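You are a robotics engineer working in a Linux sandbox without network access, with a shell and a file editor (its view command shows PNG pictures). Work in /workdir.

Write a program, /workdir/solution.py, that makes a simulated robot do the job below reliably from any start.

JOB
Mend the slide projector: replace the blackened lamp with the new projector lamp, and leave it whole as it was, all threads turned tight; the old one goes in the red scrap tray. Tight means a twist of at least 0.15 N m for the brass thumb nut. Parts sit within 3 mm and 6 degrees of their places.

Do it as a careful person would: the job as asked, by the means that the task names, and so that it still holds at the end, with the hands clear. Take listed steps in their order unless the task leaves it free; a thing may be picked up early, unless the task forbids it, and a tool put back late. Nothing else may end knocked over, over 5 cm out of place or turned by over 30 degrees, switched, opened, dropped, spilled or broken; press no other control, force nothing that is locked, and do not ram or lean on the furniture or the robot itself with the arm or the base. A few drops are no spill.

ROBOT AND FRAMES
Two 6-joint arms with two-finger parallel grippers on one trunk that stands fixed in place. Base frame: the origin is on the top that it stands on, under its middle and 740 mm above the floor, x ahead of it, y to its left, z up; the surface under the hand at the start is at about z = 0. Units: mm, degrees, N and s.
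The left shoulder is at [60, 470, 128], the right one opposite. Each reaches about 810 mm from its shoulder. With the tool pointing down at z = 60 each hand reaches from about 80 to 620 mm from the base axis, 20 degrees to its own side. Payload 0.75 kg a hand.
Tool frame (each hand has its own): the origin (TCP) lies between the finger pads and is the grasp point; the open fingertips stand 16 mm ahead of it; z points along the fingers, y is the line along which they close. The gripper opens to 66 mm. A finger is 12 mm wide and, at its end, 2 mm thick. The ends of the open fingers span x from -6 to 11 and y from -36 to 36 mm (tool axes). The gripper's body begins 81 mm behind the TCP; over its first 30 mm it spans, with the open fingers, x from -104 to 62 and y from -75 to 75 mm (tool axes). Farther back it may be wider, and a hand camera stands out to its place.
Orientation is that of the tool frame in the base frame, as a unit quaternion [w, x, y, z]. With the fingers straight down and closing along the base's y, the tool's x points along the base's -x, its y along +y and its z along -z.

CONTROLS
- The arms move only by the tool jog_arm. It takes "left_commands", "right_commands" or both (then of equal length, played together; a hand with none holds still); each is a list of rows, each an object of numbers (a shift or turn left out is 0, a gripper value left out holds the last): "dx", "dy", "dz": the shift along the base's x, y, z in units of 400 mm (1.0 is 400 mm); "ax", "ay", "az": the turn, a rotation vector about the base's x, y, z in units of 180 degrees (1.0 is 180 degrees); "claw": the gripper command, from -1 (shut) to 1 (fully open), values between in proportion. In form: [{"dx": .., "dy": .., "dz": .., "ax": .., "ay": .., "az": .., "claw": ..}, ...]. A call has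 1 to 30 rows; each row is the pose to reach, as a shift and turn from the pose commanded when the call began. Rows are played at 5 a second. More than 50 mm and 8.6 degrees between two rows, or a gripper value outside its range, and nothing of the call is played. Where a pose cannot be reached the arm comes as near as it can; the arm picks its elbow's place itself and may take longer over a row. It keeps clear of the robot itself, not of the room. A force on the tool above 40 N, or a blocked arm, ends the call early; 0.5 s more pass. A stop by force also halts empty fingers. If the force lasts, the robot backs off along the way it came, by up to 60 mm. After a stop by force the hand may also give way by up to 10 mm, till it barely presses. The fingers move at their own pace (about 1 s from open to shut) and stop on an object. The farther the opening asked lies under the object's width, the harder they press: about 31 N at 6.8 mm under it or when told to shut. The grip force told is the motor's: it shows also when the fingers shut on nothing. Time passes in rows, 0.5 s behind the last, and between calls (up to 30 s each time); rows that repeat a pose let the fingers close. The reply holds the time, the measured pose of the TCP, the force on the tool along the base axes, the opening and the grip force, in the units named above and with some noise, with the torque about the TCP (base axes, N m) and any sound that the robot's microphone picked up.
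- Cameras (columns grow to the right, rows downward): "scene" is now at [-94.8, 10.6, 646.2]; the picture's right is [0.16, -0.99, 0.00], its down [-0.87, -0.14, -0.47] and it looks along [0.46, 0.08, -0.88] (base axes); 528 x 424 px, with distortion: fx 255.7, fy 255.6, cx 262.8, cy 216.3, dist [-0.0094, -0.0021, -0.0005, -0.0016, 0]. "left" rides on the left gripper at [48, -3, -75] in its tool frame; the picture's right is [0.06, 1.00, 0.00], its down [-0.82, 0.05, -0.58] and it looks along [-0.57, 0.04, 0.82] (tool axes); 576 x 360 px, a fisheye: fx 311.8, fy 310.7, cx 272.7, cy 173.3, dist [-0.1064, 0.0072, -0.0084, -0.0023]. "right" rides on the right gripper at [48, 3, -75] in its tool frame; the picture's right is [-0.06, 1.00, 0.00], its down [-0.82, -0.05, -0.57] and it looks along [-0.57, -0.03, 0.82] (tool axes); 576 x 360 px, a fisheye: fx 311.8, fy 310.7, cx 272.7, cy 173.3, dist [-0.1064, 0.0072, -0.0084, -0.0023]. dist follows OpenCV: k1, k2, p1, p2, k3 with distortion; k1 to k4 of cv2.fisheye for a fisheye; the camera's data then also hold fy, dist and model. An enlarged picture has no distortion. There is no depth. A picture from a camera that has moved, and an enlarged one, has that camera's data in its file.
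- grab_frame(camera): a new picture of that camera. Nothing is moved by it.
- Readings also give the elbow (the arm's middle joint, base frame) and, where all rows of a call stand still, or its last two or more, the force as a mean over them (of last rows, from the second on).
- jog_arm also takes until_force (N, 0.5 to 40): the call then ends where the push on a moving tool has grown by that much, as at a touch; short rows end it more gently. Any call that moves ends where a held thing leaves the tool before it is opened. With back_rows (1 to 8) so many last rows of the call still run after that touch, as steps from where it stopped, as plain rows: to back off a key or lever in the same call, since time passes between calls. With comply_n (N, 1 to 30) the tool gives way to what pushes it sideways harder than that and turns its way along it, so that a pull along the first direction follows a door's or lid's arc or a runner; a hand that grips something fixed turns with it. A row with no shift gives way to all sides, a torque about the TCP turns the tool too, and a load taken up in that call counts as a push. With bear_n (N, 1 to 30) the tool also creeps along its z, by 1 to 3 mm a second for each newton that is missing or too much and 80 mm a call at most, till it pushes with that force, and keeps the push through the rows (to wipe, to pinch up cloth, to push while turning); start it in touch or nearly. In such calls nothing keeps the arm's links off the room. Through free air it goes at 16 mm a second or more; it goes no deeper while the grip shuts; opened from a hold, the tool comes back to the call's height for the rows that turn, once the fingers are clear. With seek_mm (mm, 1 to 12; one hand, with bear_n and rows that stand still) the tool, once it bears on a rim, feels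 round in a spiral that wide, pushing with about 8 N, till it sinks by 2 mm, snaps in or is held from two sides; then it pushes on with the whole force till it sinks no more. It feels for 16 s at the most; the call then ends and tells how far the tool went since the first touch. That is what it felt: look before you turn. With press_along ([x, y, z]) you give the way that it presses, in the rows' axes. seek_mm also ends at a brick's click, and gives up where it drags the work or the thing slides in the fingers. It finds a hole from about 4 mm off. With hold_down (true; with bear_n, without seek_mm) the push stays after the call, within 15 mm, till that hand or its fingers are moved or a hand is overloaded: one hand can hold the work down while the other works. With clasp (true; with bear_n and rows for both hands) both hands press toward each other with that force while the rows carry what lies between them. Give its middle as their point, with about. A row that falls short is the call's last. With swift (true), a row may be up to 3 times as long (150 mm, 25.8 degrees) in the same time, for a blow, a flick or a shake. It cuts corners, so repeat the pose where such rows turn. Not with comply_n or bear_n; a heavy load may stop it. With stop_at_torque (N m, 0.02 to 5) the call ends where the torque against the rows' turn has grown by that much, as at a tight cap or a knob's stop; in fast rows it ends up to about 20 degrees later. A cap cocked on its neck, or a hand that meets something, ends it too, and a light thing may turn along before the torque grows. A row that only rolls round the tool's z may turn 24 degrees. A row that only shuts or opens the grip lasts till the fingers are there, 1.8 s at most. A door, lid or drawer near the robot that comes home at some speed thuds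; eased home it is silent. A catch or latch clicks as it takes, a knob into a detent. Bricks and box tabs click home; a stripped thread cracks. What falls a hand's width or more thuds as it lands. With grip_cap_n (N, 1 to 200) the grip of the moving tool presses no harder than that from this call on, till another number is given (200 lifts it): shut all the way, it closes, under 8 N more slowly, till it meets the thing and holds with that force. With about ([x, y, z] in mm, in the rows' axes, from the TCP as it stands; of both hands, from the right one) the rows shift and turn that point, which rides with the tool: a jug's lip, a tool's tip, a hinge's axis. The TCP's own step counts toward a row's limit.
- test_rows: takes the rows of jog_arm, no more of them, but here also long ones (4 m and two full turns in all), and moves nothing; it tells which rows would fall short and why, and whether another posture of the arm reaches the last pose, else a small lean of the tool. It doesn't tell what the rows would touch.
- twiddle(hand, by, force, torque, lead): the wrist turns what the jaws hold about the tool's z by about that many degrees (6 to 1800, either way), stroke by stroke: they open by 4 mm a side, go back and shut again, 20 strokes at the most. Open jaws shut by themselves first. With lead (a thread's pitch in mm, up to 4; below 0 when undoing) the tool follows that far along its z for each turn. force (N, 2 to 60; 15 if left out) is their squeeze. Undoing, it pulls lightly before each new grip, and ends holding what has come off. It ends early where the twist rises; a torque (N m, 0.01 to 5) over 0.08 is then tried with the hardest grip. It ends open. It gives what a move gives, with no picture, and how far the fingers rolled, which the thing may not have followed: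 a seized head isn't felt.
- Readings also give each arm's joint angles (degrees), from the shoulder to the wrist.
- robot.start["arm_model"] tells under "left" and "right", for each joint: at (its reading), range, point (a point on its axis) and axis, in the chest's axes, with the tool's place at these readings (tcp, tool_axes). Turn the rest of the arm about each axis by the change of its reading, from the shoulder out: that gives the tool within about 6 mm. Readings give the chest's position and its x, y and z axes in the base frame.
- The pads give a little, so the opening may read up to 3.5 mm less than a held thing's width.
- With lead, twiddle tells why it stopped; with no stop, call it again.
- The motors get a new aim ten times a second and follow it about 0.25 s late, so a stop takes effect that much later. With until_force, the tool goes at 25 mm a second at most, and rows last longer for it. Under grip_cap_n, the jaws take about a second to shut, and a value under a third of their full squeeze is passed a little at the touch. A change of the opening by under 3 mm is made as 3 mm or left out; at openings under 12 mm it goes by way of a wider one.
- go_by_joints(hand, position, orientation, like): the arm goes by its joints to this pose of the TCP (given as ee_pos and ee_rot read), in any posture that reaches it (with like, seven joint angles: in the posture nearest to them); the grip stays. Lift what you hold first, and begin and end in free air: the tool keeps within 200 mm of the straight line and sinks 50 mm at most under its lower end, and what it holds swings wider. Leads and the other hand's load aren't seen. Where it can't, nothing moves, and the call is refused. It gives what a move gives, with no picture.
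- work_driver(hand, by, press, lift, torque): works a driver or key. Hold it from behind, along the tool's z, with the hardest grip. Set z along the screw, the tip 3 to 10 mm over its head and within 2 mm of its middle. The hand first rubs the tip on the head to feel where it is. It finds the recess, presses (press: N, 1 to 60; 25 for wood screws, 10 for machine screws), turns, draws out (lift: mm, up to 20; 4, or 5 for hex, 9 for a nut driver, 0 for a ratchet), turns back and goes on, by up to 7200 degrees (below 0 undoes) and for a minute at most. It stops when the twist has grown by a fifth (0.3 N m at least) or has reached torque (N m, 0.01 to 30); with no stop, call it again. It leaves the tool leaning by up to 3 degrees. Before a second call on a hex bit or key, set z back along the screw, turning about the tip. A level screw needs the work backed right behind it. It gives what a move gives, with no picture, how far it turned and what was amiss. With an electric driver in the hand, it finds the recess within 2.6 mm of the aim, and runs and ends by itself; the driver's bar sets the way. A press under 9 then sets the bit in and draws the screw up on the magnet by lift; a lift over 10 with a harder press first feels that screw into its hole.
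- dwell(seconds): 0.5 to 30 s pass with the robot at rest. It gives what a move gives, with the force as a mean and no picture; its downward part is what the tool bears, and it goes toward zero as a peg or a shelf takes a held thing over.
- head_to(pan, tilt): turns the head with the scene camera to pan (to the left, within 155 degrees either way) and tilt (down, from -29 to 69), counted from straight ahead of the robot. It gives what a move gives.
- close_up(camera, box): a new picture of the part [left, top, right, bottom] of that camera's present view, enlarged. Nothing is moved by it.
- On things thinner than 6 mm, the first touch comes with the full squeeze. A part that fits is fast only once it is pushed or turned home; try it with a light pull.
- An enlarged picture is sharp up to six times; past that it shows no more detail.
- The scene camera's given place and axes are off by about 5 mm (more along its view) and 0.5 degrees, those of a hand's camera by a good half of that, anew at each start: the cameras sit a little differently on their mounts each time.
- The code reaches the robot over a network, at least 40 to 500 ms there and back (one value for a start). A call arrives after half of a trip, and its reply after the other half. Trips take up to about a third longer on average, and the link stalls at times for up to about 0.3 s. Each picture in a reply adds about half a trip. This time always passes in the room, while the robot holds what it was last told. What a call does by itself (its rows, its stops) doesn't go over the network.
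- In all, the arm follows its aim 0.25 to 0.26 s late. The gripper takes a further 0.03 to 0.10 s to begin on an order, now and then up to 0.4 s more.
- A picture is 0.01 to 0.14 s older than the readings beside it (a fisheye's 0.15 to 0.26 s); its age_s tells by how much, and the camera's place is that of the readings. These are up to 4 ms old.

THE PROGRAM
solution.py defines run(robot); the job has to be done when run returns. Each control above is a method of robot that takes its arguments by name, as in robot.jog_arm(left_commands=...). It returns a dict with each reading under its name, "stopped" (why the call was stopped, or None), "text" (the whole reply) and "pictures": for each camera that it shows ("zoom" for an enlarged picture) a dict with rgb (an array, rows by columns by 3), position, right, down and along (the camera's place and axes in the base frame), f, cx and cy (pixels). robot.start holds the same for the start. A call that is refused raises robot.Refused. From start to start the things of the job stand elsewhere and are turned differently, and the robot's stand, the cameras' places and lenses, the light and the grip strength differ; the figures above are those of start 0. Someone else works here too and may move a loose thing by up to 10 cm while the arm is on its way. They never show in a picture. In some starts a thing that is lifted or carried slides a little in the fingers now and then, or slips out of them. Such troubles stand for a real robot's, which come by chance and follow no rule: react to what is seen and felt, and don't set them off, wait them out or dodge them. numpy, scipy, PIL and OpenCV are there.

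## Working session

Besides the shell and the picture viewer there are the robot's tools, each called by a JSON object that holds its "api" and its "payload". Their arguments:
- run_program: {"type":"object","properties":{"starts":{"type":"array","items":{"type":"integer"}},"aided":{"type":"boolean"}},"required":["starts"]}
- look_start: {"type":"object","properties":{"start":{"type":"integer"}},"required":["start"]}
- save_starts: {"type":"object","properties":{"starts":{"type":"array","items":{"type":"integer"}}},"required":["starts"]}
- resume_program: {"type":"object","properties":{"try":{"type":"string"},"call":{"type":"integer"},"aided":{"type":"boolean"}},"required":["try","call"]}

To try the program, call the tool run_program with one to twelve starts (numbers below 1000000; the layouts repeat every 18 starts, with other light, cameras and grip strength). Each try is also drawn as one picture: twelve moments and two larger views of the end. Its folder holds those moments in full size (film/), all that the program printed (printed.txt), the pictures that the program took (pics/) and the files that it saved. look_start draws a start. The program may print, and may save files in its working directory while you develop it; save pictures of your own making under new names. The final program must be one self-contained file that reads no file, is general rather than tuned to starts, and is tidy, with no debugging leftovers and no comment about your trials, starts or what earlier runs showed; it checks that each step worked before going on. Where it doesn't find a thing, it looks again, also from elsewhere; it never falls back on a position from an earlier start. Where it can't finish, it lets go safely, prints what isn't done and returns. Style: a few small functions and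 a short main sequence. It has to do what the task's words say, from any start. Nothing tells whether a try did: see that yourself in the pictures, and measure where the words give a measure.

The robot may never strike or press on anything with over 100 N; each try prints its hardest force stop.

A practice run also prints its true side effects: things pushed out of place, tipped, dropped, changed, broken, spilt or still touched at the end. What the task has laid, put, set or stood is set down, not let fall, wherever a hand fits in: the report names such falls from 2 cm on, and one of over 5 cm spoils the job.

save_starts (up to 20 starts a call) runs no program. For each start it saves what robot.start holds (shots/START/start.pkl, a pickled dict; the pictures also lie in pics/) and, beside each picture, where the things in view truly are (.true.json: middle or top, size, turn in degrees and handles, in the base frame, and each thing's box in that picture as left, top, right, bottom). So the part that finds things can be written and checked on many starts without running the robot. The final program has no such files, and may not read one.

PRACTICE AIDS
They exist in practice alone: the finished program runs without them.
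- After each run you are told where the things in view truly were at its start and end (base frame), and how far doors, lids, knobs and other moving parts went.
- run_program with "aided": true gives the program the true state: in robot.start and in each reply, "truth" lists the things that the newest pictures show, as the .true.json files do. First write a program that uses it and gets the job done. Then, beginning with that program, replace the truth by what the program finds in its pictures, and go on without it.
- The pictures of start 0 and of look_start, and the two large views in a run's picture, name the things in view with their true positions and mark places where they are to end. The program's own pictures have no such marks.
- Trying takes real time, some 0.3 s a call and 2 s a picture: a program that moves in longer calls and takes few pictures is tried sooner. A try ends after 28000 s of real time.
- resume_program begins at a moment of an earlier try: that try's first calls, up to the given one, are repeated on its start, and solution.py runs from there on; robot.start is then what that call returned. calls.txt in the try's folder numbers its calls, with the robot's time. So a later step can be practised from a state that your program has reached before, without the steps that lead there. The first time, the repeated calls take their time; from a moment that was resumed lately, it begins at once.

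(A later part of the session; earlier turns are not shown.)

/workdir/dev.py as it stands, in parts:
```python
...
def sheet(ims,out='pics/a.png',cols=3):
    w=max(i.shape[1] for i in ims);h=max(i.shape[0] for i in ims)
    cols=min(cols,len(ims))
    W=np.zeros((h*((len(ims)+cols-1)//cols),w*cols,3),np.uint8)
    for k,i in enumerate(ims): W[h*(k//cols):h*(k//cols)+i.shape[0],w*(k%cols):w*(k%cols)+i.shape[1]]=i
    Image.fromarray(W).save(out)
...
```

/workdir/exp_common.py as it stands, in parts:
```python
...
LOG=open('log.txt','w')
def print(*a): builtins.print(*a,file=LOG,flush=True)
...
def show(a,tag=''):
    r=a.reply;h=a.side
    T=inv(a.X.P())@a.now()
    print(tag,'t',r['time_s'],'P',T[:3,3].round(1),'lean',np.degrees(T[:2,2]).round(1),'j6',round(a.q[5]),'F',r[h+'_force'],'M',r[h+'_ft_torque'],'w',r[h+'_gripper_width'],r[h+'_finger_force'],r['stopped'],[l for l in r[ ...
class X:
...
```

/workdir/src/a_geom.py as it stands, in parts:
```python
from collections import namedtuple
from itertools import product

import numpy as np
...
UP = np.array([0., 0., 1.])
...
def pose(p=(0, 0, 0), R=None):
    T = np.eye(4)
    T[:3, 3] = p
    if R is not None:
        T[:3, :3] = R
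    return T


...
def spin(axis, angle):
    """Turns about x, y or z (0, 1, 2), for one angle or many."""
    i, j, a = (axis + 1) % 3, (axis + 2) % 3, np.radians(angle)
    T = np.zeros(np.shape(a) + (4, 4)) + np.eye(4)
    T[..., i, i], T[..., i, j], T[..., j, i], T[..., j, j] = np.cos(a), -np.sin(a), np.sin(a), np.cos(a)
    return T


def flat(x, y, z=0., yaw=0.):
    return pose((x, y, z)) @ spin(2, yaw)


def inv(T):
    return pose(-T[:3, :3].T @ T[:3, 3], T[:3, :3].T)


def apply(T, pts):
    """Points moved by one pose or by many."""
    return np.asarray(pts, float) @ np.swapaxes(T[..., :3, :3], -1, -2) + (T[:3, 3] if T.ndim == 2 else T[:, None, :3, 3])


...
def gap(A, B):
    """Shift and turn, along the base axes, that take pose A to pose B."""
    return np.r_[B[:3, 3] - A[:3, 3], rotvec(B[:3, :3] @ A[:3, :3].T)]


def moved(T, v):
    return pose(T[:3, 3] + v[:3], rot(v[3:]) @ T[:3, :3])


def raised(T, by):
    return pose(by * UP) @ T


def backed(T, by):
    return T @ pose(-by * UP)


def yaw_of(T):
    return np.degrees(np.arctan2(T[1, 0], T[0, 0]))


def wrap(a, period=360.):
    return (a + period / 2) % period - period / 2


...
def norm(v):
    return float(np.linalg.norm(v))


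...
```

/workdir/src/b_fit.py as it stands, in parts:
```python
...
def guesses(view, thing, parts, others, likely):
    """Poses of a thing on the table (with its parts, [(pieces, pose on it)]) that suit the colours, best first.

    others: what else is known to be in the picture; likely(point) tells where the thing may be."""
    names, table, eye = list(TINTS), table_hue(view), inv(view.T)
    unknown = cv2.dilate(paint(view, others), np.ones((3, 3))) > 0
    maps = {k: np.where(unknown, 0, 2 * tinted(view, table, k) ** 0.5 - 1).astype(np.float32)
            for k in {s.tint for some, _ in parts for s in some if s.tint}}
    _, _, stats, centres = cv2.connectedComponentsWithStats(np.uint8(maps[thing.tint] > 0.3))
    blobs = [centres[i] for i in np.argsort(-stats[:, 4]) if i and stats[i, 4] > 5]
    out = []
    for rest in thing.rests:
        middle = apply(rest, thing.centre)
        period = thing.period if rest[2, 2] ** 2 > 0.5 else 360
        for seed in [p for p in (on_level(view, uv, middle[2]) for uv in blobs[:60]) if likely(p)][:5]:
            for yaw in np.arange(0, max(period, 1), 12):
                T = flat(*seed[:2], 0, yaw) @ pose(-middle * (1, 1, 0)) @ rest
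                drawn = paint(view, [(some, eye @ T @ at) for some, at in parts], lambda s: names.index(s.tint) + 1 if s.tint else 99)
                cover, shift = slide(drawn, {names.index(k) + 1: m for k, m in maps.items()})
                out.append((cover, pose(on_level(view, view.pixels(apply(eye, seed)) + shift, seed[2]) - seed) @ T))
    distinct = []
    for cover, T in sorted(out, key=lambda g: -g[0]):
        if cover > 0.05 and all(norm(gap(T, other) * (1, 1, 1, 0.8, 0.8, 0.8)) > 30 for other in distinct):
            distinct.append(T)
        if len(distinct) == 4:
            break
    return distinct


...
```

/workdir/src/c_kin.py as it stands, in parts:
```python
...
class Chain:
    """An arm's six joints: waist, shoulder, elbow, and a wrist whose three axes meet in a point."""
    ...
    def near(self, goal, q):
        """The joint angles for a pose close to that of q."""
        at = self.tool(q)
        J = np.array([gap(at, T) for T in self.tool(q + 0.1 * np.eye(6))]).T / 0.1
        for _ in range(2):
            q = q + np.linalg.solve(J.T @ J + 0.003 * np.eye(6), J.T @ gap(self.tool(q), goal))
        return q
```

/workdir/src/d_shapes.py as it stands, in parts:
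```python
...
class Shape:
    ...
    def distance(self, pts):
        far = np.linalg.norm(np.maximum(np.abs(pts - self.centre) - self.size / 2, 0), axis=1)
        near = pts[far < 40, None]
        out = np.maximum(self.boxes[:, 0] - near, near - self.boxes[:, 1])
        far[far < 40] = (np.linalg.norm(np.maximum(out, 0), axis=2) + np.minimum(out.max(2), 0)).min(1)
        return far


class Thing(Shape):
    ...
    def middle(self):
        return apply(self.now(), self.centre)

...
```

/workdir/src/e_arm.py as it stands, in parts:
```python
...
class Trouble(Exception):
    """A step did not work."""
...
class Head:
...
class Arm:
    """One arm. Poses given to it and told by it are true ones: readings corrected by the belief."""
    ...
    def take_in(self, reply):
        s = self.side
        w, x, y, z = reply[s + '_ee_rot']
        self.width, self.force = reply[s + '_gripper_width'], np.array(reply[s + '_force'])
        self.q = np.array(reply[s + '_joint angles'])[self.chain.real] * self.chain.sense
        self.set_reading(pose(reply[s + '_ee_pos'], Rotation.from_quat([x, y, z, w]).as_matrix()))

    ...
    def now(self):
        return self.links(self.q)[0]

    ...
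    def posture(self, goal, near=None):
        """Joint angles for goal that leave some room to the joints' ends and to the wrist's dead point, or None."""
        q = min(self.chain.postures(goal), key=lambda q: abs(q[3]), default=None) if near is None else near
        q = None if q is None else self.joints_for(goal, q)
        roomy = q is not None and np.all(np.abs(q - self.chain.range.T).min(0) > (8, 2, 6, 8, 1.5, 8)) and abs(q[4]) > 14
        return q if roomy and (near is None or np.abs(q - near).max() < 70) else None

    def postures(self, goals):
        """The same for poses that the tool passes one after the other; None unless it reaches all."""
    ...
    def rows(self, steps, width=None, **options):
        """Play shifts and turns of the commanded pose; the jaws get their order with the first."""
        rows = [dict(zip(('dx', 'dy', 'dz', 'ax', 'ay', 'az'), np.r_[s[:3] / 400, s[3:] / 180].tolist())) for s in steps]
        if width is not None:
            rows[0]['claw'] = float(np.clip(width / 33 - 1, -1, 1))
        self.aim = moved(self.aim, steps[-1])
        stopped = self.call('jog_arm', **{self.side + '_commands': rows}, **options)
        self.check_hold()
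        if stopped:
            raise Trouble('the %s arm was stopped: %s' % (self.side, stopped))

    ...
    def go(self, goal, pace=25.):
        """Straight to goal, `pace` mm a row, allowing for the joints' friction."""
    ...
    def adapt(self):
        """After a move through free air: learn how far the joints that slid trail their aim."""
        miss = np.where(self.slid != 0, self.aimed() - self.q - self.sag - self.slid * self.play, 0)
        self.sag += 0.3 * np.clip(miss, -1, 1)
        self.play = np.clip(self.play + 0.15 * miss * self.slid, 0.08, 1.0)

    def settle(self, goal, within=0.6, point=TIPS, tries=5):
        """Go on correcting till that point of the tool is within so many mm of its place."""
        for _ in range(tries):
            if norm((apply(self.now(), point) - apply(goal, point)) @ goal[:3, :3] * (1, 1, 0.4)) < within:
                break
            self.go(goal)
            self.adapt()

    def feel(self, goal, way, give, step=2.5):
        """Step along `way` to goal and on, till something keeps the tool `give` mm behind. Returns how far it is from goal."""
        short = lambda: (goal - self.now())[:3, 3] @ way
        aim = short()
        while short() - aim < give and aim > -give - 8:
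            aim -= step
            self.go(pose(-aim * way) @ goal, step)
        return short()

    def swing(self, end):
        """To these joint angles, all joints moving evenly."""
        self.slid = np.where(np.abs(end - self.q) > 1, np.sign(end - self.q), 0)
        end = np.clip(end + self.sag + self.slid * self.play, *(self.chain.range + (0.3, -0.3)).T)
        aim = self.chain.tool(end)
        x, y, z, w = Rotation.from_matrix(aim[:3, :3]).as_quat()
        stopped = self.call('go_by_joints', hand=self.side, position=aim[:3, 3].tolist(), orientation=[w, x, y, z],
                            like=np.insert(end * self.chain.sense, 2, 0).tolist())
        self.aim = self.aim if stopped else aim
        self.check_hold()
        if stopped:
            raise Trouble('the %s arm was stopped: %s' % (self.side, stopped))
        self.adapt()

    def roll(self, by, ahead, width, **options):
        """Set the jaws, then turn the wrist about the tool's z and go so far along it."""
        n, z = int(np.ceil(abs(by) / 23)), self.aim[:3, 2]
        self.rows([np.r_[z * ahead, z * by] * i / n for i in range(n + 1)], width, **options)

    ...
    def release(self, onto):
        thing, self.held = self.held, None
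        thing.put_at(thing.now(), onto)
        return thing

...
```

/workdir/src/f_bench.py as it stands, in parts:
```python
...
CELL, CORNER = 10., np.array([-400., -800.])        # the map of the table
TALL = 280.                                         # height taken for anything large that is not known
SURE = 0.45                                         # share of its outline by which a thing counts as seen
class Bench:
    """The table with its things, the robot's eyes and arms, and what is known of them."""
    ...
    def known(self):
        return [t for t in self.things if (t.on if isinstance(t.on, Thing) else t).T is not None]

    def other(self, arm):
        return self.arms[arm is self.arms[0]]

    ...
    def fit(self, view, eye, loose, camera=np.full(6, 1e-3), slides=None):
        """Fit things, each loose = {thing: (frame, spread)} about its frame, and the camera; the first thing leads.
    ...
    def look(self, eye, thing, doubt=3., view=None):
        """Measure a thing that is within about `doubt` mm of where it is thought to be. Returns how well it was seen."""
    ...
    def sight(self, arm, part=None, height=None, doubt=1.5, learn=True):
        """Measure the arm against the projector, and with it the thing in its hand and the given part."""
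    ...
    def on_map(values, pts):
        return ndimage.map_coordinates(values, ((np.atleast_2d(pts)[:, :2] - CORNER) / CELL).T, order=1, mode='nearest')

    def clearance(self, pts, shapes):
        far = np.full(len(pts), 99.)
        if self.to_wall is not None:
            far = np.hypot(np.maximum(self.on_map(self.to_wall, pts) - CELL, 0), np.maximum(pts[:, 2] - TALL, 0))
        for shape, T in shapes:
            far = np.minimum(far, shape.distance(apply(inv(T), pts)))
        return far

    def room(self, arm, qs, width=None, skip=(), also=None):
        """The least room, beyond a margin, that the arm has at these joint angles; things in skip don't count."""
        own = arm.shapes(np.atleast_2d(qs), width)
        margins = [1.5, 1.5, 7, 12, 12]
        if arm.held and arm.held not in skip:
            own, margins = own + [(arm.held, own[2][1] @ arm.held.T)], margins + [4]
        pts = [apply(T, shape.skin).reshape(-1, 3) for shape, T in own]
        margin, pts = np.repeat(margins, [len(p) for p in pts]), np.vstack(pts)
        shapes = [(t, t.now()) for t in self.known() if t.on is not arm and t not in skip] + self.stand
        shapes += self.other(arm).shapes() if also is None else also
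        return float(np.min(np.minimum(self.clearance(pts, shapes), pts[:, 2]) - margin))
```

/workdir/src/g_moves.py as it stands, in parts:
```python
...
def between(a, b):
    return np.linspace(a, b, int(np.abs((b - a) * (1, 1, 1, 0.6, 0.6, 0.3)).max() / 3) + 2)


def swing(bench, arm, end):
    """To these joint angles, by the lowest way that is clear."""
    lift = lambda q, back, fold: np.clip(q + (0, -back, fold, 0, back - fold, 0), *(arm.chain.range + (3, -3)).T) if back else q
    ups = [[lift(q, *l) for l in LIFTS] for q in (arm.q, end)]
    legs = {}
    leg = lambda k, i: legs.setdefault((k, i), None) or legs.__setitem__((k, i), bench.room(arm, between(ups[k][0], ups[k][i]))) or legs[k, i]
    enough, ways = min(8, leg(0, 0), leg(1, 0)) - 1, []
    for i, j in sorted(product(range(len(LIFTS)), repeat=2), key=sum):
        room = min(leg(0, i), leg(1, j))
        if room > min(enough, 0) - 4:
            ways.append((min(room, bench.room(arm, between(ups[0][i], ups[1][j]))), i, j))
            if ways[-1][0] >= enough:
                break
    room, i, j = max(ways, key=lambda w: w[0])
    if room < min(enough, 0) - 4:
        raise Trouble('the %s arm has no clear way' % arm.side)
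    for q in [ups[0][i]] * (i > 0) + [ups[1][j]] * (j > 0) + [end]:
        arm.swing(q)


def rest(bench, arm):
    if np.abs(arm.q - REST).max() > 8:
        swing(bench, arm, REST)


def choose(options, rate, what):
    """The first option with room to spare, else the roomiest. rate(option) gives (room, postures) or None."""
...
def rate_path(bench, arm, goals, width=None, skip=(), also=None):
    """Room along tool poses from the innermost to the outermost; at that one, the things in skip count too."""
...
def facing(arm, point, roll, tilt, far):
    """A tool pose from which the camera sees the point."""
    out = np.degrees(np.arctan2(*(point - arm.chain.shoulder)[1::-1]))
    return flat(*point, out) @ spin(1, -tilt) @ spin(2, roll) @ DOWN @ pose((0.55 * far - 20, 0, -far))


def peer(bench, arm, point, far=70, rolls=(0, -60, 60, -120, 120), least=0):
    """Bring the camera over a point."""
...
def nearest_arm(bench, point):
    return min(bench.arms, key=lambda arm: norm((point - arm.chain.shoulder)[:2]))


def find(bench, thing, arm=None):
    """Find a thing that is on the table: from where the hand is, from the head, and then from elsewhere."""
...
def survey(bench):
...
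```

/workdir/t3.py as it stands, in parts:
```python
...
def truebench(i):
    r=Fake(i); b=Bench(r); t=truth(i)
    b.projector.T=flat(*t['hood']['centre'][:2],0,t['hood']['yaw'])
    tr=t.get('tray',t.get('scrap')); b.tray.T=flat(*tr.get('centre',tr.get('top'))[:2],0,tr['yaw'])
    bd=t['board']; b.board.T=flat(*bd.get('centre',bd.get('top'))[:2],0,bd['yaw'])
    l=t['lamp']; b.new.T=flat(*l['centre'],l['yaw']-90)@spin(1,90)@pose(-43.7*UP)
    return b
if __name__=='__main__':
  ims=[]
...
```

View /workdir/pics/a.png

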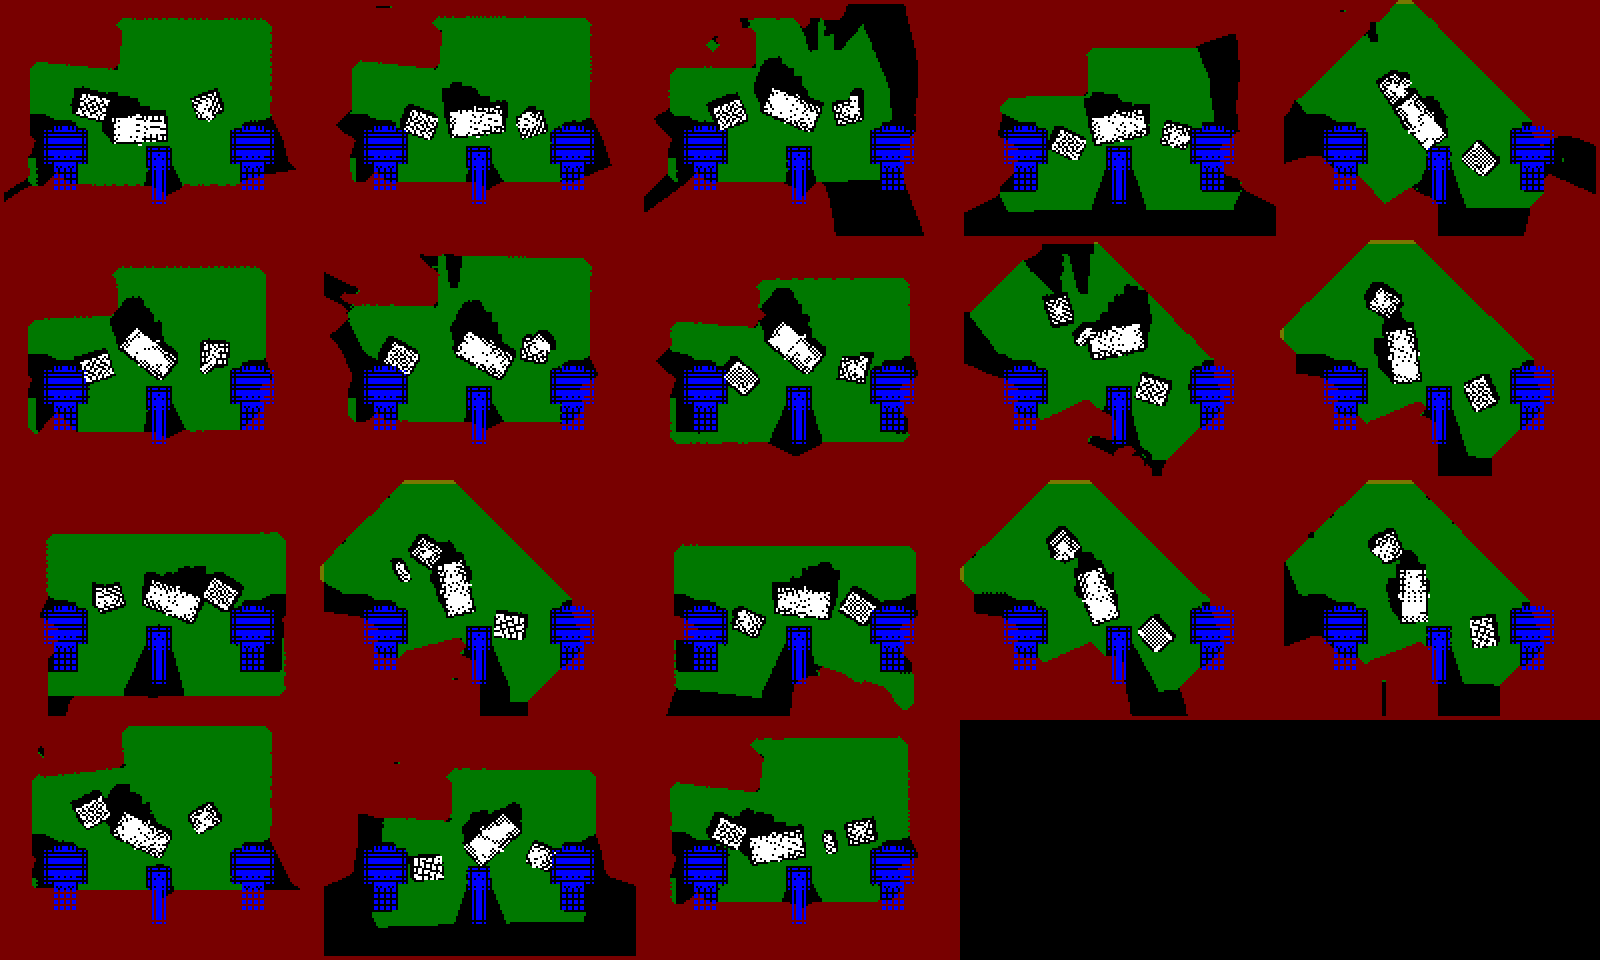

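```bash
cd /workdir; python3 - <<'E'
s=open('src/e_arm.py').read()
a=s.index("    def feel("); b=s.index("    def swing(")
s=s[:a]+'''    def feel(self, goal, way, give, beyond=0., step=2.5):
        """Step along `way` to goal and beyond, till something keeps the tool `give` mm behind. Returns how far goal still is."""
        short = lambda: (goal - self.now())[:3, 3] @ way
        aim = short()
        while short() - aim < give and aim > -beyond:
            aim = max(aim - step, -beyond)
            self.go(pose(-aim * way) @ goal, step)
        return short()

'''+s[b:]
open('src/e_arm.py','w').write(s)
s=open('src/f_bench.py').read()
a=s.index("    def clearance(")
s=s[:a]+'''    def clearance(self, pts, shapes, walls=True):
        far = np.full(len(pts), 99.)
        if self.to_wall is not None:
            to_wall = np.hypot(np.maximum(self.on_map(self.to_wall, pts) - CELL, 0), np.maximum(pts[:, 2] - TALL, 0))
            far = np.where(walls, to_wall, far)
        for shape, T in shapes:
            far = np.minimum(far, shape.distance(apply(inv(T), pts)))
        return far

    def obstacles(self, arm, skip=()):
        return [(t, t.now()) for t in self.known() if t.on is not arm and t not in skip] + self.stand

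    def room(self, arm, qs, width=None, skip=(), other=None):
        """The least room, beyond a margin, that the arm has at these joint angles.

        Things in skip don't count; other: the other arm's shapes, if it is to be elsewhere by then."""
        own, margins = arm.shapes(np.atleast_2d(qs), width), [1.5, 1.5, 7, 12, 13]
        if arm.held and arm.held not in skip:
            own, margins = own + [(arm.held, own[2][1] @ arm.held.T)], margins + [4]
        pts = [apply(T, shape.skin).reshape(-1, 3) for shape, T in own]
        margin, pts = np.repeat(margins, [len(p) for p in pts]), np.vstack(pts)
        shapes = self.obstacles(arm, skip) + (self.other(arm).shapes() if other is None else other)
        return float(np.min(np.minimum(self.clearance(pts, shapes, margin < 13), pts[:, 2]) - margin))
'''
open('src/f_bench.py','w').write(s)
s=open('src/g_moves.py').read()
s=s.replace('''    legs = {}
    leg = lambda k, i: legs.setdefault((k, i), None) or legs.__setitem__((k, i), bench.room(arm, between(ups[k][0], ups[k][i]))) or legs[k, i]
''','''    leg = lru_cache()(lambda k, i: bench.room(arm, between(ups[k][0], ups[k][i])))
''')
s=s.replace("also=None","other=None").replace(", also)",", other)")
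s=s.replace('''def rest(bench, arm):''','''def reach(bench, arm, goal, q):
    """To a pose and its posture: straight if it is near."""
    way = gap(arm.now(), goal)
    if norm(way[:3]) < 60 and norm(way[3:]) < 12:
        arm.go(goal, 15)
    else:
        swing(bench, arm, q)


def rest(bench, arm):''')
open('src/g_moves.py','w').write(s)
s=open('src/a_geom.py').read()
s=s.replace("from itertools import product\n","from functools import lru_cache\nfrom itertools import islice, product\n")
s=s.replace('''def yaw_of(T):
    return np.degrees(np.arctan2(T[1, 0], T[0, 0]))''','''def bearing(v):
    return np.degrees(np.arctan2(v[1], v[0]))''')
open('src/a_geom.py','w').write(s)
s=open('src/g_moves.py').read()
s=s.replace("""    out = np.degrees(np.arctan2(*(point - arm.chain.shoulder)[1::-1]))
    return flat(*point, out)""","""    return flat(*point, bearing(point - arm.chain.shoulder))""")
open('src/g_moves.py','w').write(s)
s=open('dev.py').read()
s+="def yaw_of(T): return bearing(T[:,0])\n"
open('dev.py','w').write(s)
E
cat > src/h_handle.py <<'E'


# ---------------------------------------------------------------- taking and putting

GAP = 14        # how much wider than a thing the jaws open


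def turned(holds, angles):
    """The holds on a round thing, turned about its axis."""
    return [Hold(spin(2, a) @ hold.T, hold.width) for hold in holds for a in angles]


def best_hold(bench, arm, thing, holds, lift, at=None, other=None):
    """The first hold with room, and the postures at it and 26 and 60 mm before it."""
    def rate(hold):
        tool = (thing.now() if at is None else at) @ hold.T
        if arm.postures([tool, raised(tool, lift)]) is not None:
            return rate_path(bench, arm, [backed(tool, d) for d in (0, 26, 60)], hold.width + GAP, [thing], other)
    return choose(holds, rate, 'take the ' + thing.name)


def holds_for(thing):
    """The ways to take a thing as it stands or lies."""
    if thing.upright():
        return turned(thing.holds, (0, 45, -45) if thing.on is None and not thing.period else (0,))
    return turned(thing.side_holds, bearing(-thing.now()[2]) + np.array([0, 10, -10]))


def measure(bench, arm, thing, doubt):
    """Tells whether the hand's camera sees the thing about where it is thought to be."""
    if thing.on is bench.projector:
        bench.sight(arm, thing)
        return True
    if thing is bench.new and bench.board.T is not None and norm(bench.board.middle() - thing.middle()) < 90:
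        bench.look(arm, bench.board, doubt)
    return bench.look(arm, thing, doubt) > SURE


def grip(bench, arm, thing, holds=None, lift=30):
    """Come up to a thing, looking at it on the way, and close the jaws on it."""
    far = 2
    for _ in range(6):
        hold, qs = best_hold(bench, arm, thing, holds or holds_for(thing), lift)
        before = thing.now()
        arm.jaws(hold.width + GAP)
        reach(bench, arm, backed(before @ hold.T, (0, 26, 60)[far]), qs[far])
        if not measure(bench, arm, thing, 7. if far == 2 else 2.):
            if thing.on is not None:
                raise Trouble('the %s is not to be seen' % thing.name)
            find(bench, thing, arm)
            far = 2
        elif far == 1 and norm(thing.middle() - apply(before, thing.centre)) < 5:
            break
        else:
            far = 1 if norm(thing.middle() - apply(before, thing.centre)) < 25 else 2
    else:
        raise Trouble('the %s does not keep still' % thing.name)
    tool = thing.now() @ hold.T
    arm.settle(backed(tool, 26), 1.)
    if arm.feel(tool, tool[:3, 2], 4, step=9) > 3:
        raise Trouble('the fingers met something at the ' + thing.name)
    arm.settle(tool, 1., tries=2)
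    arm.grasp(thing, hold.width)


def pick(bench, arm, thing):
    lift = thing.mouths[0] + 14 if thing.on is bench.projector else 30
    grip(bench, arm, thing, lift=lift)
    lift_out(bench, arm, lift)


def lift_out(bench, arm, lift):
    tool = arm.now()
    arm.go(raised(tool, 9), 3)
    arm.settle(raised(tool, 9), 1., tries=3)
    arm.go(raised(tool, lift), 8)
    if arm.now()[2, 3] < tool[2, 3] + lift - 8:
        raise Trouble('the %s does not come free' % arm.held.name)
    bench.look(arm, arm.held, 1.)


def let_go(arm, onto):
    thing = arm.release(onto)
    arm.jaws(arm.span + GAP)
    arm.go(backed(arm.now(), 40), 12)
    return thing


def best_place(bench, arm, thing, in_hand, places):
    """The first place with room, and the postures at it and over it."""
    def rate(place):
        tool = place @ inv(in_hand)
        down = rate_path(bench, arm, [tool, raised(tool, 45)], skip=[thing], width=arm.span if arm.held else 32)
        if down and down[0] > -4:
            away = rate_path(bench, arm, [tool, backed(tool, 60)], (arm.span if arm.held else 32) + GAP, [thing])
            return away and (min(down[0], away[0]), down[1])
    return choose(places, rate, 'put the %s down' % thing.name)


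def put(bench, arm, places, beyond=16):
    """Set what the arm holds down at the first of the places that has room."""
    thing = arm.held
    place, qs = best_place(bench, arm, thing, thing.T, places)
    swing(bench, arm, qs[-1])
    bench.look(arm, thing, 1.)
    tool = place @ inv(thing.T)
    arm.go(raised(tool, 14), 10)
    arm.adapt()
    arm.feel(tool, -UP, 3, beyond)
    arm.go(raised(arm.now(), -0.5))
    let_go(arm, None)
    if bench.look(arm, thing, 4.) < SURE:
        find(bench, thing, arm)


def parking(bench, arm, thing, rest, near, others=()):
    """Poses on the bare table that are clear of everything, the nearest first; the other arms must reach them too."""
    cells = np.argwhere(bench.bare[::2, ::2] > np.sort(thing.size)[1] / 2 + 8) * 2 * CELL + CORNER
    out = np.array([np.linalg.norm(cells - a.chain.shoulder[:2], axis=1) for a in (arm, *others)])
    cost = np.linalg.norm(cells - near[:2], axis=1) + 3 * np.maximum(out.max(0) - 440, 0) + 3 * np.maximum(240 - out[0], 0)
    shapes = bench.obstacles(arm) + bench.reserved
    rest = pose(-apply(rest, thing.centre) * (1, 1, 0)) @ rest
    yaw = bearing(thing.now()[:, 1]) - 90 - bearing(thing.middle() - arm.chain.shoulder)
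    for cell in cells[np.argsort(cost)][np.sort(cost) < 900]:
        for turn in (0, 45, -45, 90, -90, 135, -135, 180):
            place = flat(*cell, 0, yaw + turn + bearing(cell - arm.chain.shoulder[:2])) @ rest
            room = bench.clearance(apply(place, thing.skin), shapes).min()
            if room > 22:
                yield place
            elif room < 8:
                break


def park(bench, arm):
    put(bench, arm, parking(bench, arm, arm.held, np.eye(4), bench.projector.now()[:3, 3]))


def hand_over(bench, giver, holds):
    """Pass a round thing to the other arm; one of the two holds it by its top, the other by its side."""
    thing, taker = giver.held, bench.other(giver)
    by_top = giver if abs(thing.T[2, 2]) > 0.7 else taker
    top_turns, side_turns = (0, 180, 90, -90, 45, -45, 135, -135), (0, 25, -25)
    holds = turned(holds, side_turns if by_top is giver else top_turns)
    upright = spin(2, 0 if by_top is giver else -bearing(thing.T[2]))

    def rate(at):
        for turn in top_turns if by_top is giver else side_turns:
            tool = at @ spin(2, turn) @ upright @ inv(thing.T)
            mine = rate_path(bench, giver, [backed(tool, 40), tool], other=[])
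            if mine and mine[0] > 10:
                try:
                    hold, qs = best_hold(bench, taker, thing, holds, 0, at, giver.shapes(mine[1][-1]))
                except Trouble:
                    continue
                return bench.room(giver, mine[1], giver.span + GAP, [thing], taker.shapes(qs[0], hold.width)), mine[1]

    spots = [np.array(p, float) for p in product((260, 330, 190), (0, 70, -70), (290, 340))]
    meetings = [flat(*p, bearing(by_top.chain.shoulder - p)) @ spin(1, lean) @ pose(-50 * UP) for lean in (45, 30, 60) for p in spots]
    rest(bench, taker)
    at, qs = choose(meetings, rate, 'pass the %s on' % thing.name)
    swing(bench, giver, qs[-1])
    bench.look(giver, thing, 1.)
    thing.T = thing.T @ spin(2, bearing((inv(thing.now()) @ at)[:, 0]))
    grip(bench, taker, thing, holds, 0)
    giver.held = None
    giver.jaws(giver.span + GAP)
    giver.go(backed(giver.now(), 45), 12)
    rest(bench, giver)
    bench.look(taker, thing, 1.)


def can_take(bench, arm, thing):
    try:
        return best_hold(bench, arm, thing, holds_for(thing), 30, other=[])
    except Trouble:
        return None


def fetch(bench, thing):
    """Get a thing from the table into the main arm's hand, held by its top."""
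    main, helper = bench.main, bench.other(bench.main)
    for _ in range(6):
        if thing.on is main and abs(thing.T[2, 2]) > 0.7:
            return
        if thing.on is helper and thing.side_holds and abs(thing.T[2, 2]) < 0.7:
            hand_over(bench, helper, thing.holds[:1])
        elif thing.on is not None:
            arm = thing.on
            lie = thing.rests[-1] if abs(thing.T[2, 2]) < 0.7 else np.eye(4)
            thing.T = thing.T @ spin(2, bearing(thing.T[2]) * (lie[2, 2] < 0.7))
            put(bench, arm, parking(bench, arm, thing, lie, np.array([300, 0]), [bench.other(arm)]))
            rest(bench, arm)
        else:
            arm = main if thing.upright() else helper
            arm = arm if can_take(bench, arm, thing) else bench.other(arm)
            rest(bench, bench.other(arm))
            pick(bench, arm, thing)
    raise Trouble('the %s does not get into the hand' % thing.name)


def tray_places(bench, lamp, leans):
    """Poses of a lamp that touches the tray's floor, its top raised by one of these angles."""
    for lean, yaw, turn in product(leans, sorted(range(0, 360, 15), key=lambda a: abs(wrap(a, 180))), (0, 180)):
        T = spin(2, yaw) @ spin(1, 90 - lean) @ spin(2, turn)
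        pts = apply(T, lamp.corners)
        peg = -40 * T[:3, 2] / np.cos(np.radians(lean)) * (1, 1, 0)
        yield bench.tray.now() @ pose(peg + (3 - pts[:, 2].min()) * UP) @ T


def level(in_hand):
    """A round thing's pose in the hand, turned so that its y is the line of the jaws."""
    return in_hand @ spin(2, bearing(in_hand[1]) - 90)


LEANS = (25, 33, 41)


def reserve(bench):
    """Keep the room free that the hands will need at the tray and at the new lamp."""
    arm, qs = bench.main, []
    try:
        qs.append((arm, best_place(bench, arm, bench.old, level(inv(bench.old.holds[0].T)), tray_places(bench, bench.old, LEANS))[1]))
    except Trouble:
        pass
    qs += [(arm, taken[1]) for arm in bench.arms for taken in [can_take(bench, arm, bench.new)] if taken][::1]
    bench.reserved = [shape for arm, some in qs for q in some[::len(some) - 1] for shape in arm.shapes(q)[:4]]


def scrap(bench):
    """Lay the old lamp in the tray: leaning, from the main arm, or else lying, from the other one."""
    lamp, tray = bench.old, bench.tray
    arm = lamp.on
    if arm is bench.main and nearest_arm(bench, tray.middle()) is not arm:
        hand_over(bench, arm, lamp.side_holds[:18])
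        arm = lamp.on
    peer(bench, arm, tray.middle(), 110)
    if bench.look(arm, tray, 8.) < SURE:
        find(bench, tray, arm)
    by_top = abs(lamp.T[2, 2]) > 0.7
    lamp.T = level(lamp.T)
    put(bench, arm, tray_places(bench, lamp, LEANS if by_top else (0,)), 6)


# ---------------------------------------------------------------- fitting parts

SEARCH = [(0, 0), (0, 0), (1.5, 0), (-1.5, 0), (0, 1.5), (0, -1.5)]


def seat_pose(bench, part, turn, height=0.):
    """The tool's pose when the part in its hand is so high over its seat."""
    return raised(bench.projector.now(), height) @ part.seat @ spin(2, turn) @ inv(part.T)


def lower_in(bench, arm, turns):
    """Bring the held part over its seat, and down through all that it must fit. Returns its turn."""
    part = arm.held
    heights = (0, part.mouths[0] / 2, part.mouths[0] + 14)
    turn, qs = choose(turns, lambda a: rate_path(bench, arm, [seat_pose(bench, part, a, h) for h in heights], None, [part]),
                      'fit the ' + part.name)
    swing(bench, arm, qs[-1])
    for mouth in part.mouths:
        lead = apply(part.T, (0, 0, 0))
        for x, y in SEARCH:
            aim = lambda height: pose((x, y, 0)) @ seat_pose(bench, part, turn, height)
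            arm.go(aim(mouth + 6), 6)
            arm.adapt()
            bench.sight(arm)
            arm.settle(aim(mouth + 3), 0.7, lead)
            if arm.feel(aim(mouth - 4), -UP, 3.5, 2, 3) < 1.5:
                break
        else:
            raise Trouble('the %s does not go in' % part.name)
    return turn


def seat(bench, arm):
    part = arm.held
    jaws = bearing(part.T[1])
    turn = lower_in(bench, arm, [0] if part.period else [bearing(hold.T[:, 1]) - jaws for hold in part.holds[:4]])
    arm.go(seat_pose(bench, part, turn, 5), 5)
    arm.feel(seat_pose(bench, part, turn), -UP, part.push, part.push + 2)
    arm.go(raised(arm.now(), -0.5))
    let_go(arm, bench.projector)


def misfit(bench, arm, part):
    """By the camera: how far a part is off its seat, in mm and degrees."""
    bench.sight(arm, part)
    off = gap(part.seat, part.T)
    return norm(apply(part.T, part.centre) - apply(part.seat, part.centre)), norm(off[3:] * (1, 1, part.period > 0))


# ---------------------------------------------------------------- thumb nuts

NUT_GAP = 33


def strokes(bench, arm, nut):
    """The ends of the widest turn that the wrist has room for over a nut, as turns of the nut's hold."""
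    tool = bench.projector.now() @ nut.seat
    hold, q = choose(nut.holds, lambda h: (lambda q: None if q is None else (0, q))(arm.posture(tool @ h.T)), 'turn a nut')
    angles = np.arange(-160, 161, 10)
    free = [bench.room(arm, np.r_[q[:5], a], NUT_GAP, [nut, bench.hood]) > 0 for a in angles]
    label, count = ndimage.label(free)
    run = angles[label == 1 + np.argmax(np.bincount(label, minlength=2)[1:])]
    if len(run) < 7:
        raise Trouble('there is no room to turn a nut')
    return [Hold(hold.T @ spin(2, q[5] - a), hold.width) for a in run[[0, -1]]], float(run[-1] - run[0])


def onto_nut(bench, arm, nut, hold):
    arm.jaws(NUT_GAP)
    above = backed(nut.now() @ hold.T, 30)
    reach(bench, arm, above, arm.posture(above))
    bench.sight(arm, nut)
    nut.T = raised(nut.seat, max(nut.T[2, 3] - nut.seat[2, 3], 0))
    tool = nut.now() @ hold.T
    arm.settle(backed(tool, 22), 1.)
    if arm.feel(tool, -UP, 4, step=8) > 3:
        raise Trouble('the fingers met something at a nut')


def unscrew(bench, arm, nut):
    (hold, _), sweep = strokes(bench, arm, nut)
    onto_nut(bench, arm, nut, hold)
    for _ in range(int(14 * 360 / sweep)):
        arm.settle(nut.now() @ hold.T, 1., (0, 0, 0), 3)
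        arm.roll(-sweep, -sweep / 360, 0, grip_cap_n=nut.squeeze)
        nut.T = raised(nut.T, sweep / 360)
        if nut.T[2, 3] > nut.seat[2, 3] + 6:
            tool, aim = arm.now(), arm.aim
            arm.go(raised(tool, 4))
            if arm.now()[2, 3] > tool[2, 3] + 2:
                nut.T = raised(nut.T, arm.now()[2, 3] - tool[2, 3])
                arm.grasp(nut, hold.width)
                return lift_out(bench, arm, 25)
            arm.rows([gap(arm.aim, aim)])
        arm.roll(sweep, 0, NUT_GAP)
    raise Trouble('a thumb nut does not come off')


def screw_on(bench, arm, nut):
    (_, hold), sweep = strokes(bench, arm, nut)
    if nut.on is arm:
        turn = lower_in(bench, arm, [bearing(hold.T[:, 1]) - bearing(nut.T[1])])
        arm.feel(seat_pose(bench, nut, turn), -UP, 2, 0, 1.5)
        arm.release(bench.projector)
    else:
        onto_nut(bench, arm, nut, hold)
    tighten(bench, arm, nut, hold, sweep)


def tighten(bench, arm, nut, hold, sweep):
    pass
E
cat > src/i_main.py <<'E'


# ---------------------------------------------------------------- the job

def prepare(bench):
    survey(bench)
    reserve(bench)


def take_off(bench, part):
    arm = bench.main
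    if part.on is bench.projector:
        unscrew(bench, arm, part) if part in bench.nuts else pick(bench, arm, part)
    if part.on is arm:
        park(bench, arm)


def throw_out(bench, lamp):
    if lamp.on is bench.projector:
        pick(bench, bench.main, lamp)
    elif lamp.on is None:
        pick(bench, nearest_arm(bench, lamp.middle()), lamp)
    scrap(bench)
    bench.reserved = []


def put_on(bench, part):
    arm = bench.main
    rest(bench, bench.other(arm))
    if part.on is not bench.projector:
        fetch(bench, part)
    elif part not in bench.nuts:
        pick(bench, arm, part)
    screw_on(bench, arm, part) if part in bench.nuts else seat(bench, arm)
    far, turn = misfit(bench, arm, part)
    if far > 2.4 or turn > 4:
        raise Trouble('the %s does not sit right' % part.name)


def finish(bench):
    for arm in bench.arms:
        rest(bench, arm)


def steps_of(bench):
    covers = [*bench.nuts, bench.hood, bench.baffle, bench.chimney]
    return ([('look round', prepare, ())] + [('take off the ' + p.name, take_off, (p,)) for p in covers] +
            [('scrap the old lamp', throw_out, (bench.old,))] +
            [('fit the ' + p.name, put_on, (p,)) for p in [bench.new] + covers[::-1]] + [('draw back', finish, ())])
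E
cat > fake.py <<'E'
"""Kinematic dry run of the planner on the saved layouts."""
from t3 import *
import dev,traceback
class Kin(Fake):
    def __init__(s,i):
        super().__init__(i); s.n=0; s.b=None
        s.ch={k:Chain(s.start,k) for k in('left','right')}
        s.q={k:np.array(s.start[k+'_joint angles'])[s.ch[k].real]*s.ch[k].sense for k in s.ch}
        s.aim={k:s.ch[k].tool(s.q[k]) for k in s.ch}; s.w={k:66. for k in s.ch}; s.swings=0
    def reply(s):
        r={'stopped':None}; s.n+=1
        for k,c in s.ch.items():
            T=c.tool(s.q[k]); x,y,z,w=Rotation.from_matrix(T[:3,:3]).as_quat()
            r.update({k+'_ee_pos':T[:3,3],k+'_ee_rot':[w,x,y,z],k+'_force':[0,0,0],k+'_ft_torque':[0,0,0],k+'_gripper_width':s.w[k],k+'_joint angles':np.insert(s.q[k]*c.sense,2,0)})
        return r
    def jog_arm(s,**kw):
        k='left' if 'left_commands' in kw else 'right'; rows=kw[k+'_commands']; A=s.aim[k]; prev=np.zeros(6)
        assert 1<=len(rows)<=30
        for r in rows:
            v=np.array([r['dx']*400,r['dy']*400,r['dz']*400,r['ax']*180,r['ay']*180,r['az']*180])
            assert norm((v-prev)[:3])<50; prev=v
            s.aim[k]=moved(A,v); s.q[k]=s.ch[k].near(s.aim[k],s.q[k]);  s.q[k]=s.ch[k].near(s.aim[k],s.q[k])
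            if 'claw' in r: s.w[k]=max((r['claw']+1)*33,s.want if r['claw']==-1 else 0)
        return s.reply()
    def go_by_joints(s,hand,position,orientation,like):
        s.q[hand]=np.array(like)[s.ch[hand].real]*s.ch[hand].sense; s.aim[hand]=s.ch[hand].tool(s.q[hand]); s.swings+=1; return s.reply()
G=dev.__dict__
og=Arm.grasp
def grasp(a,t,w): a.robot.want=w; return og(a,t,w)
Arm.grasp=grasp
Arm.adapt=lambda a:None
of=Arm.feel
Arm.feel=lambda a,goal,way,give,beyond=0,step=0:(a.go(goal),0)[1]
Bench.look=lambda *a,**k:1.
Bench.sight=lambda *a,**k:None
Bench.sight_fingers=lambda *a,**k:None
Bench.spot=lambda *a,**k:True
Head.wide=lambda h:h.lens
def tighten_(bench,arm,nut,hold,sweep):
    nut.T=nut.seat; arm.jaws(33); arm.go(backed(arm.now(),40))
G['tighten']=tighten_
oc=choose; LOG=[]
def choose_(options,rate,what):
    n=[0]; best=[-99]
    def r(o):
        n[0]+=1; x=rate(o)
        if x: best[0]=max(best[0],x[0])
        return x
    try: return oc(options,r,what)
    finally:
        if best[0]<0 or n[0]>40: LOG.append(f'{what[:24]}:{n[0]}/{best[0]:.0f}')
G['choose']=choose_
def dry(i,draw=False):
    r=Kin(i); r.want=23.4; tb=truebench(i); b=Bench(r)
    for a in b.arms: a.play[:]=0
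    for t,u in zip(b.things,tb.things): t.T=u.T
    t0=time.time(); LOG.clear(); im=None
    try:
        for what,f,args in steps_of(b):
            r.want=23.4; f(b,*args)
            if f is throw_out or (f is take_off and args[0] is b.chimney): im=plan_picture(b)
        res='ok'
    except Trouble as e: res=f'FAIL {what}: {e}'; im=plan_picture(b)
    print(i,b.main.side,res,'calls',r.n,'swings',r.swings,'t',round(time.time()-t0),[l for l in LOG],flush=True)
    return im
def plan_picture(b):
    im=cv2.resize(np.dstack([b.to_wall==0,b.bare>0,b.bare*0]).astype(np.uint8)*100,None,fx=3,fy=3,interpolation=0)
    def dr(s,T,c):
        for lo,hi in s.boxes:
            p=(apply(T,list(product(*zip(lo,hi))))[:,:2]-CORNER)/CELL*3+1
            cv2.polylines(im,[cv2.convexHull(p[:,::-1].round().astype(np.int32))],True,c,1)
    for s,T in b.reserved: dr(s,T,(90,90,90))
    for s,T in b.stand: dr(s,T,(0,0,255))
    for t in b.known(): dr(t,t.now(),(255,255,0) if t.on is None and t.seat is not None else (255,255,255))
    return im[::-1,::-1][30:-50,40:-40]
if __name__=='__main__':
    ims=[dry(int(i)) for i in sys.argv[2:]]
    sheet(ims,sys.argv[1],5)
E
sed -i '/^  for i in range(18):$/,$d' t3.py; echo "  pass" >> t3.py; time python3 fake.py pics/a.png 0
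```

```text
0 left FAIL fit the hood: there is no room to fit the hood calls 228 swings 55 t 5 ['take the new lamp:216/-99', 'put the thumb nut down:60/7', 'fit the hood:1/-7']
real	0m5.664s
user	0m5.696s
sys	0m0.076s
```

```bash
cd /workdir; python3 - <<'E'
s=open('src/h_handle.py').read()
s=s.replace("""    lift = thing.mouths[0] + 14 if thing.on is bench.projector else 30
""","""    lift = CLEAR - thing.seat[2, 3] if thing.on is bench.projector else 30
""")
s=s.replace("""    heights = (0, part.mouths[0] / 2, part.mouths[0] + 14)
""","""    heights = np.linspace(0, CLEAR - part.seat[2, 3], 3)
""")
s=s.replace("""GAP = 14        # how much wider than a thing the jaws open
""","""GAP = 14        # how much wider than a thing the jaws open
CLEAR = 186     # the height at which a part is clear of the projector's posts
""")
open('src/h_handle.py','w').write(s)
E
(python3 fake.py pics/a.png 0 1 2 3 4 5 6 7 8 > o1.txt 2>&1 &  python3 fake.py pics/b.png 9 10 11 12 13 14 15 16 17 > o2.txt 2>&1; wait); cat o1.txt o2.txt | cut -c1-400
```

```text
0 left ok calls 278 swings 66 t 7 ['take the new lamp:216/-99', 'put the thumb nut down:60/7']
1 left ok calls 277 swings 65 t 9 ['take the new lamp:216/-99', 'take the new lamp:55/3', 'put the thumb nut down:62/7', 'take the new lamp:55/3', 'take the new lamp:55/3', 'take the new lamp:55/3']
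2 left FAIL scrap the old lamp: the left arm has no clear way calls 136 swings 35 t 5 ['take the new lamp:216/-99', 'put the thumb nut down:49/10', 'put the thumb nut down:50/7', 'put the old lamp down:56/0']
3 left ok calls 281 swings 69 t 9 ['take the new lamp:216/-99', 'put the old lamp down:67/0', 'take the thumb nut:12/-0', 'take the thumb nut:12/-0', 'take the thumb nut:12/-0']
4 left ok calls 304 swings 71 t 8 ['put the old lamp down:144/-9', 'take the new lamp:216/-99', 'put the thumb nut down:58/0', 'put the thumb nut down:46/7', 'take the new lamp:216/-99']
5 left ok calls 278 swings 66 t 7 ['take the new lamp:216/-99', 'put the thumb nut down:45/2']
6 left FAIL fit the hood: there is no room to fit the hood calls 225 swings 52 t 6 ['take the new lamp:216/-99', 'put the thumb nut down:70/2', 'fit the hood:1/-99']
7 left FAIL fit the hood: there is no room to fit the hood calls 226 swings 53 t 7 ['take the new lamp:216/-99', 'put the thumb nut down:61/3', 'fit the hood:1/-99']
8 right FAIL fit the hood: there is no room to fit the hood calls 230 swings 57 t 9 ['take the new lamp:216/-99', 'put the thumb nut down:62/0', 'put the thumb nut down:51/4', 'put the old lamp down:56/0', 'fit the hood:1/-99']
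9 left ok calls 306 swings 73 t 14 ['put the old lamp down:109/14', 'take the new lamp:68/1', 'take the new lamp:216/-99', 'put the thumb nut down:135/5', 'put the thumb nut down:170/9', 'take the new lamp:216/-99', 'take the new lamp:68/1', 'take the new lamp:68/1']
10 right ok calls 277 swings 65 t 7 ['take the new lamp:216/-99', 'put the thumb nut down:71/11', 'put the thumb nut down:51/6', 'take the thumb nut:12/-2', 'take the thumb nut:12/-2', 'take the thumb nut:12/-2']
11 left ok calls 308 swings 75 t 10 ['put the old lamp down:144/-99', 'take the new lamp:216/-99', 'put the thumb nut down:109/1', 'put the thumb nut down:101/5', 'take the new lamp:216/-99']
12 right ok calls 275 swings 63 t 7 ['take the new lamp:216/-99', 'put the thumb nut down:41/7']
13 left ok calls 307 swings 74 t 11 ['put the old lamp down:144/-7', 'take the new lamp:216/-99', 'put the thumb nut down:93/6', 'put the thumb nut down:61/2', 'take the new lamp:216/-99']
14 left ok calls 303 swings 70 t 20 ['put the old lamp down:125/11', 'take the new lamp:216/-99', 'put the thumb nut down:72/4', 'put the thumb nut down:89/11', 'take the new lamp:216/-99', 'take the new lamp:8/-8', 'take the new lamp:8/-1', 'take the new lamp:8/-1', 'take the new lamp:8/-1', 'take the new lamp:8/-1', 'take the new lamp:8/-8', 'take the new lamp:8/-1', 'take the new lamp:8/-8', 't
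15 left FAIL fit the thumb nut: there is no room to take the thumb nut calls 258 swings 60 t 8 ['take the new lamp:216/-99', 'put the thumb nut down:53/1', 'take the thumb nut:12/-8', 'take the thumb nut:12/-99']
16 right FAIL fit the new lamp: there is no room to pass the new lamp on calls 187 swings 52 t 18 ['put the old lamp down:144/-1', 'take the new lamp:216/-99', 'take the new lamp:55/2', 'take the new lamp:216/-99', 'take the new lamp:55/2', 'take the new lamp:55/2', 'take the new lamp:8/-8', 'take the new lamp:8/-4', 'take the new lamp:8/-4', 'take the new lamp:8/-8', 'take the new lamp:8/-4', 'ta
17 left ok calls 279 swings 67 t 9 ['take the new lamp:216/-99', 'put the thumb nut down:58/3', 'put the thumb nut down:44/8']
```

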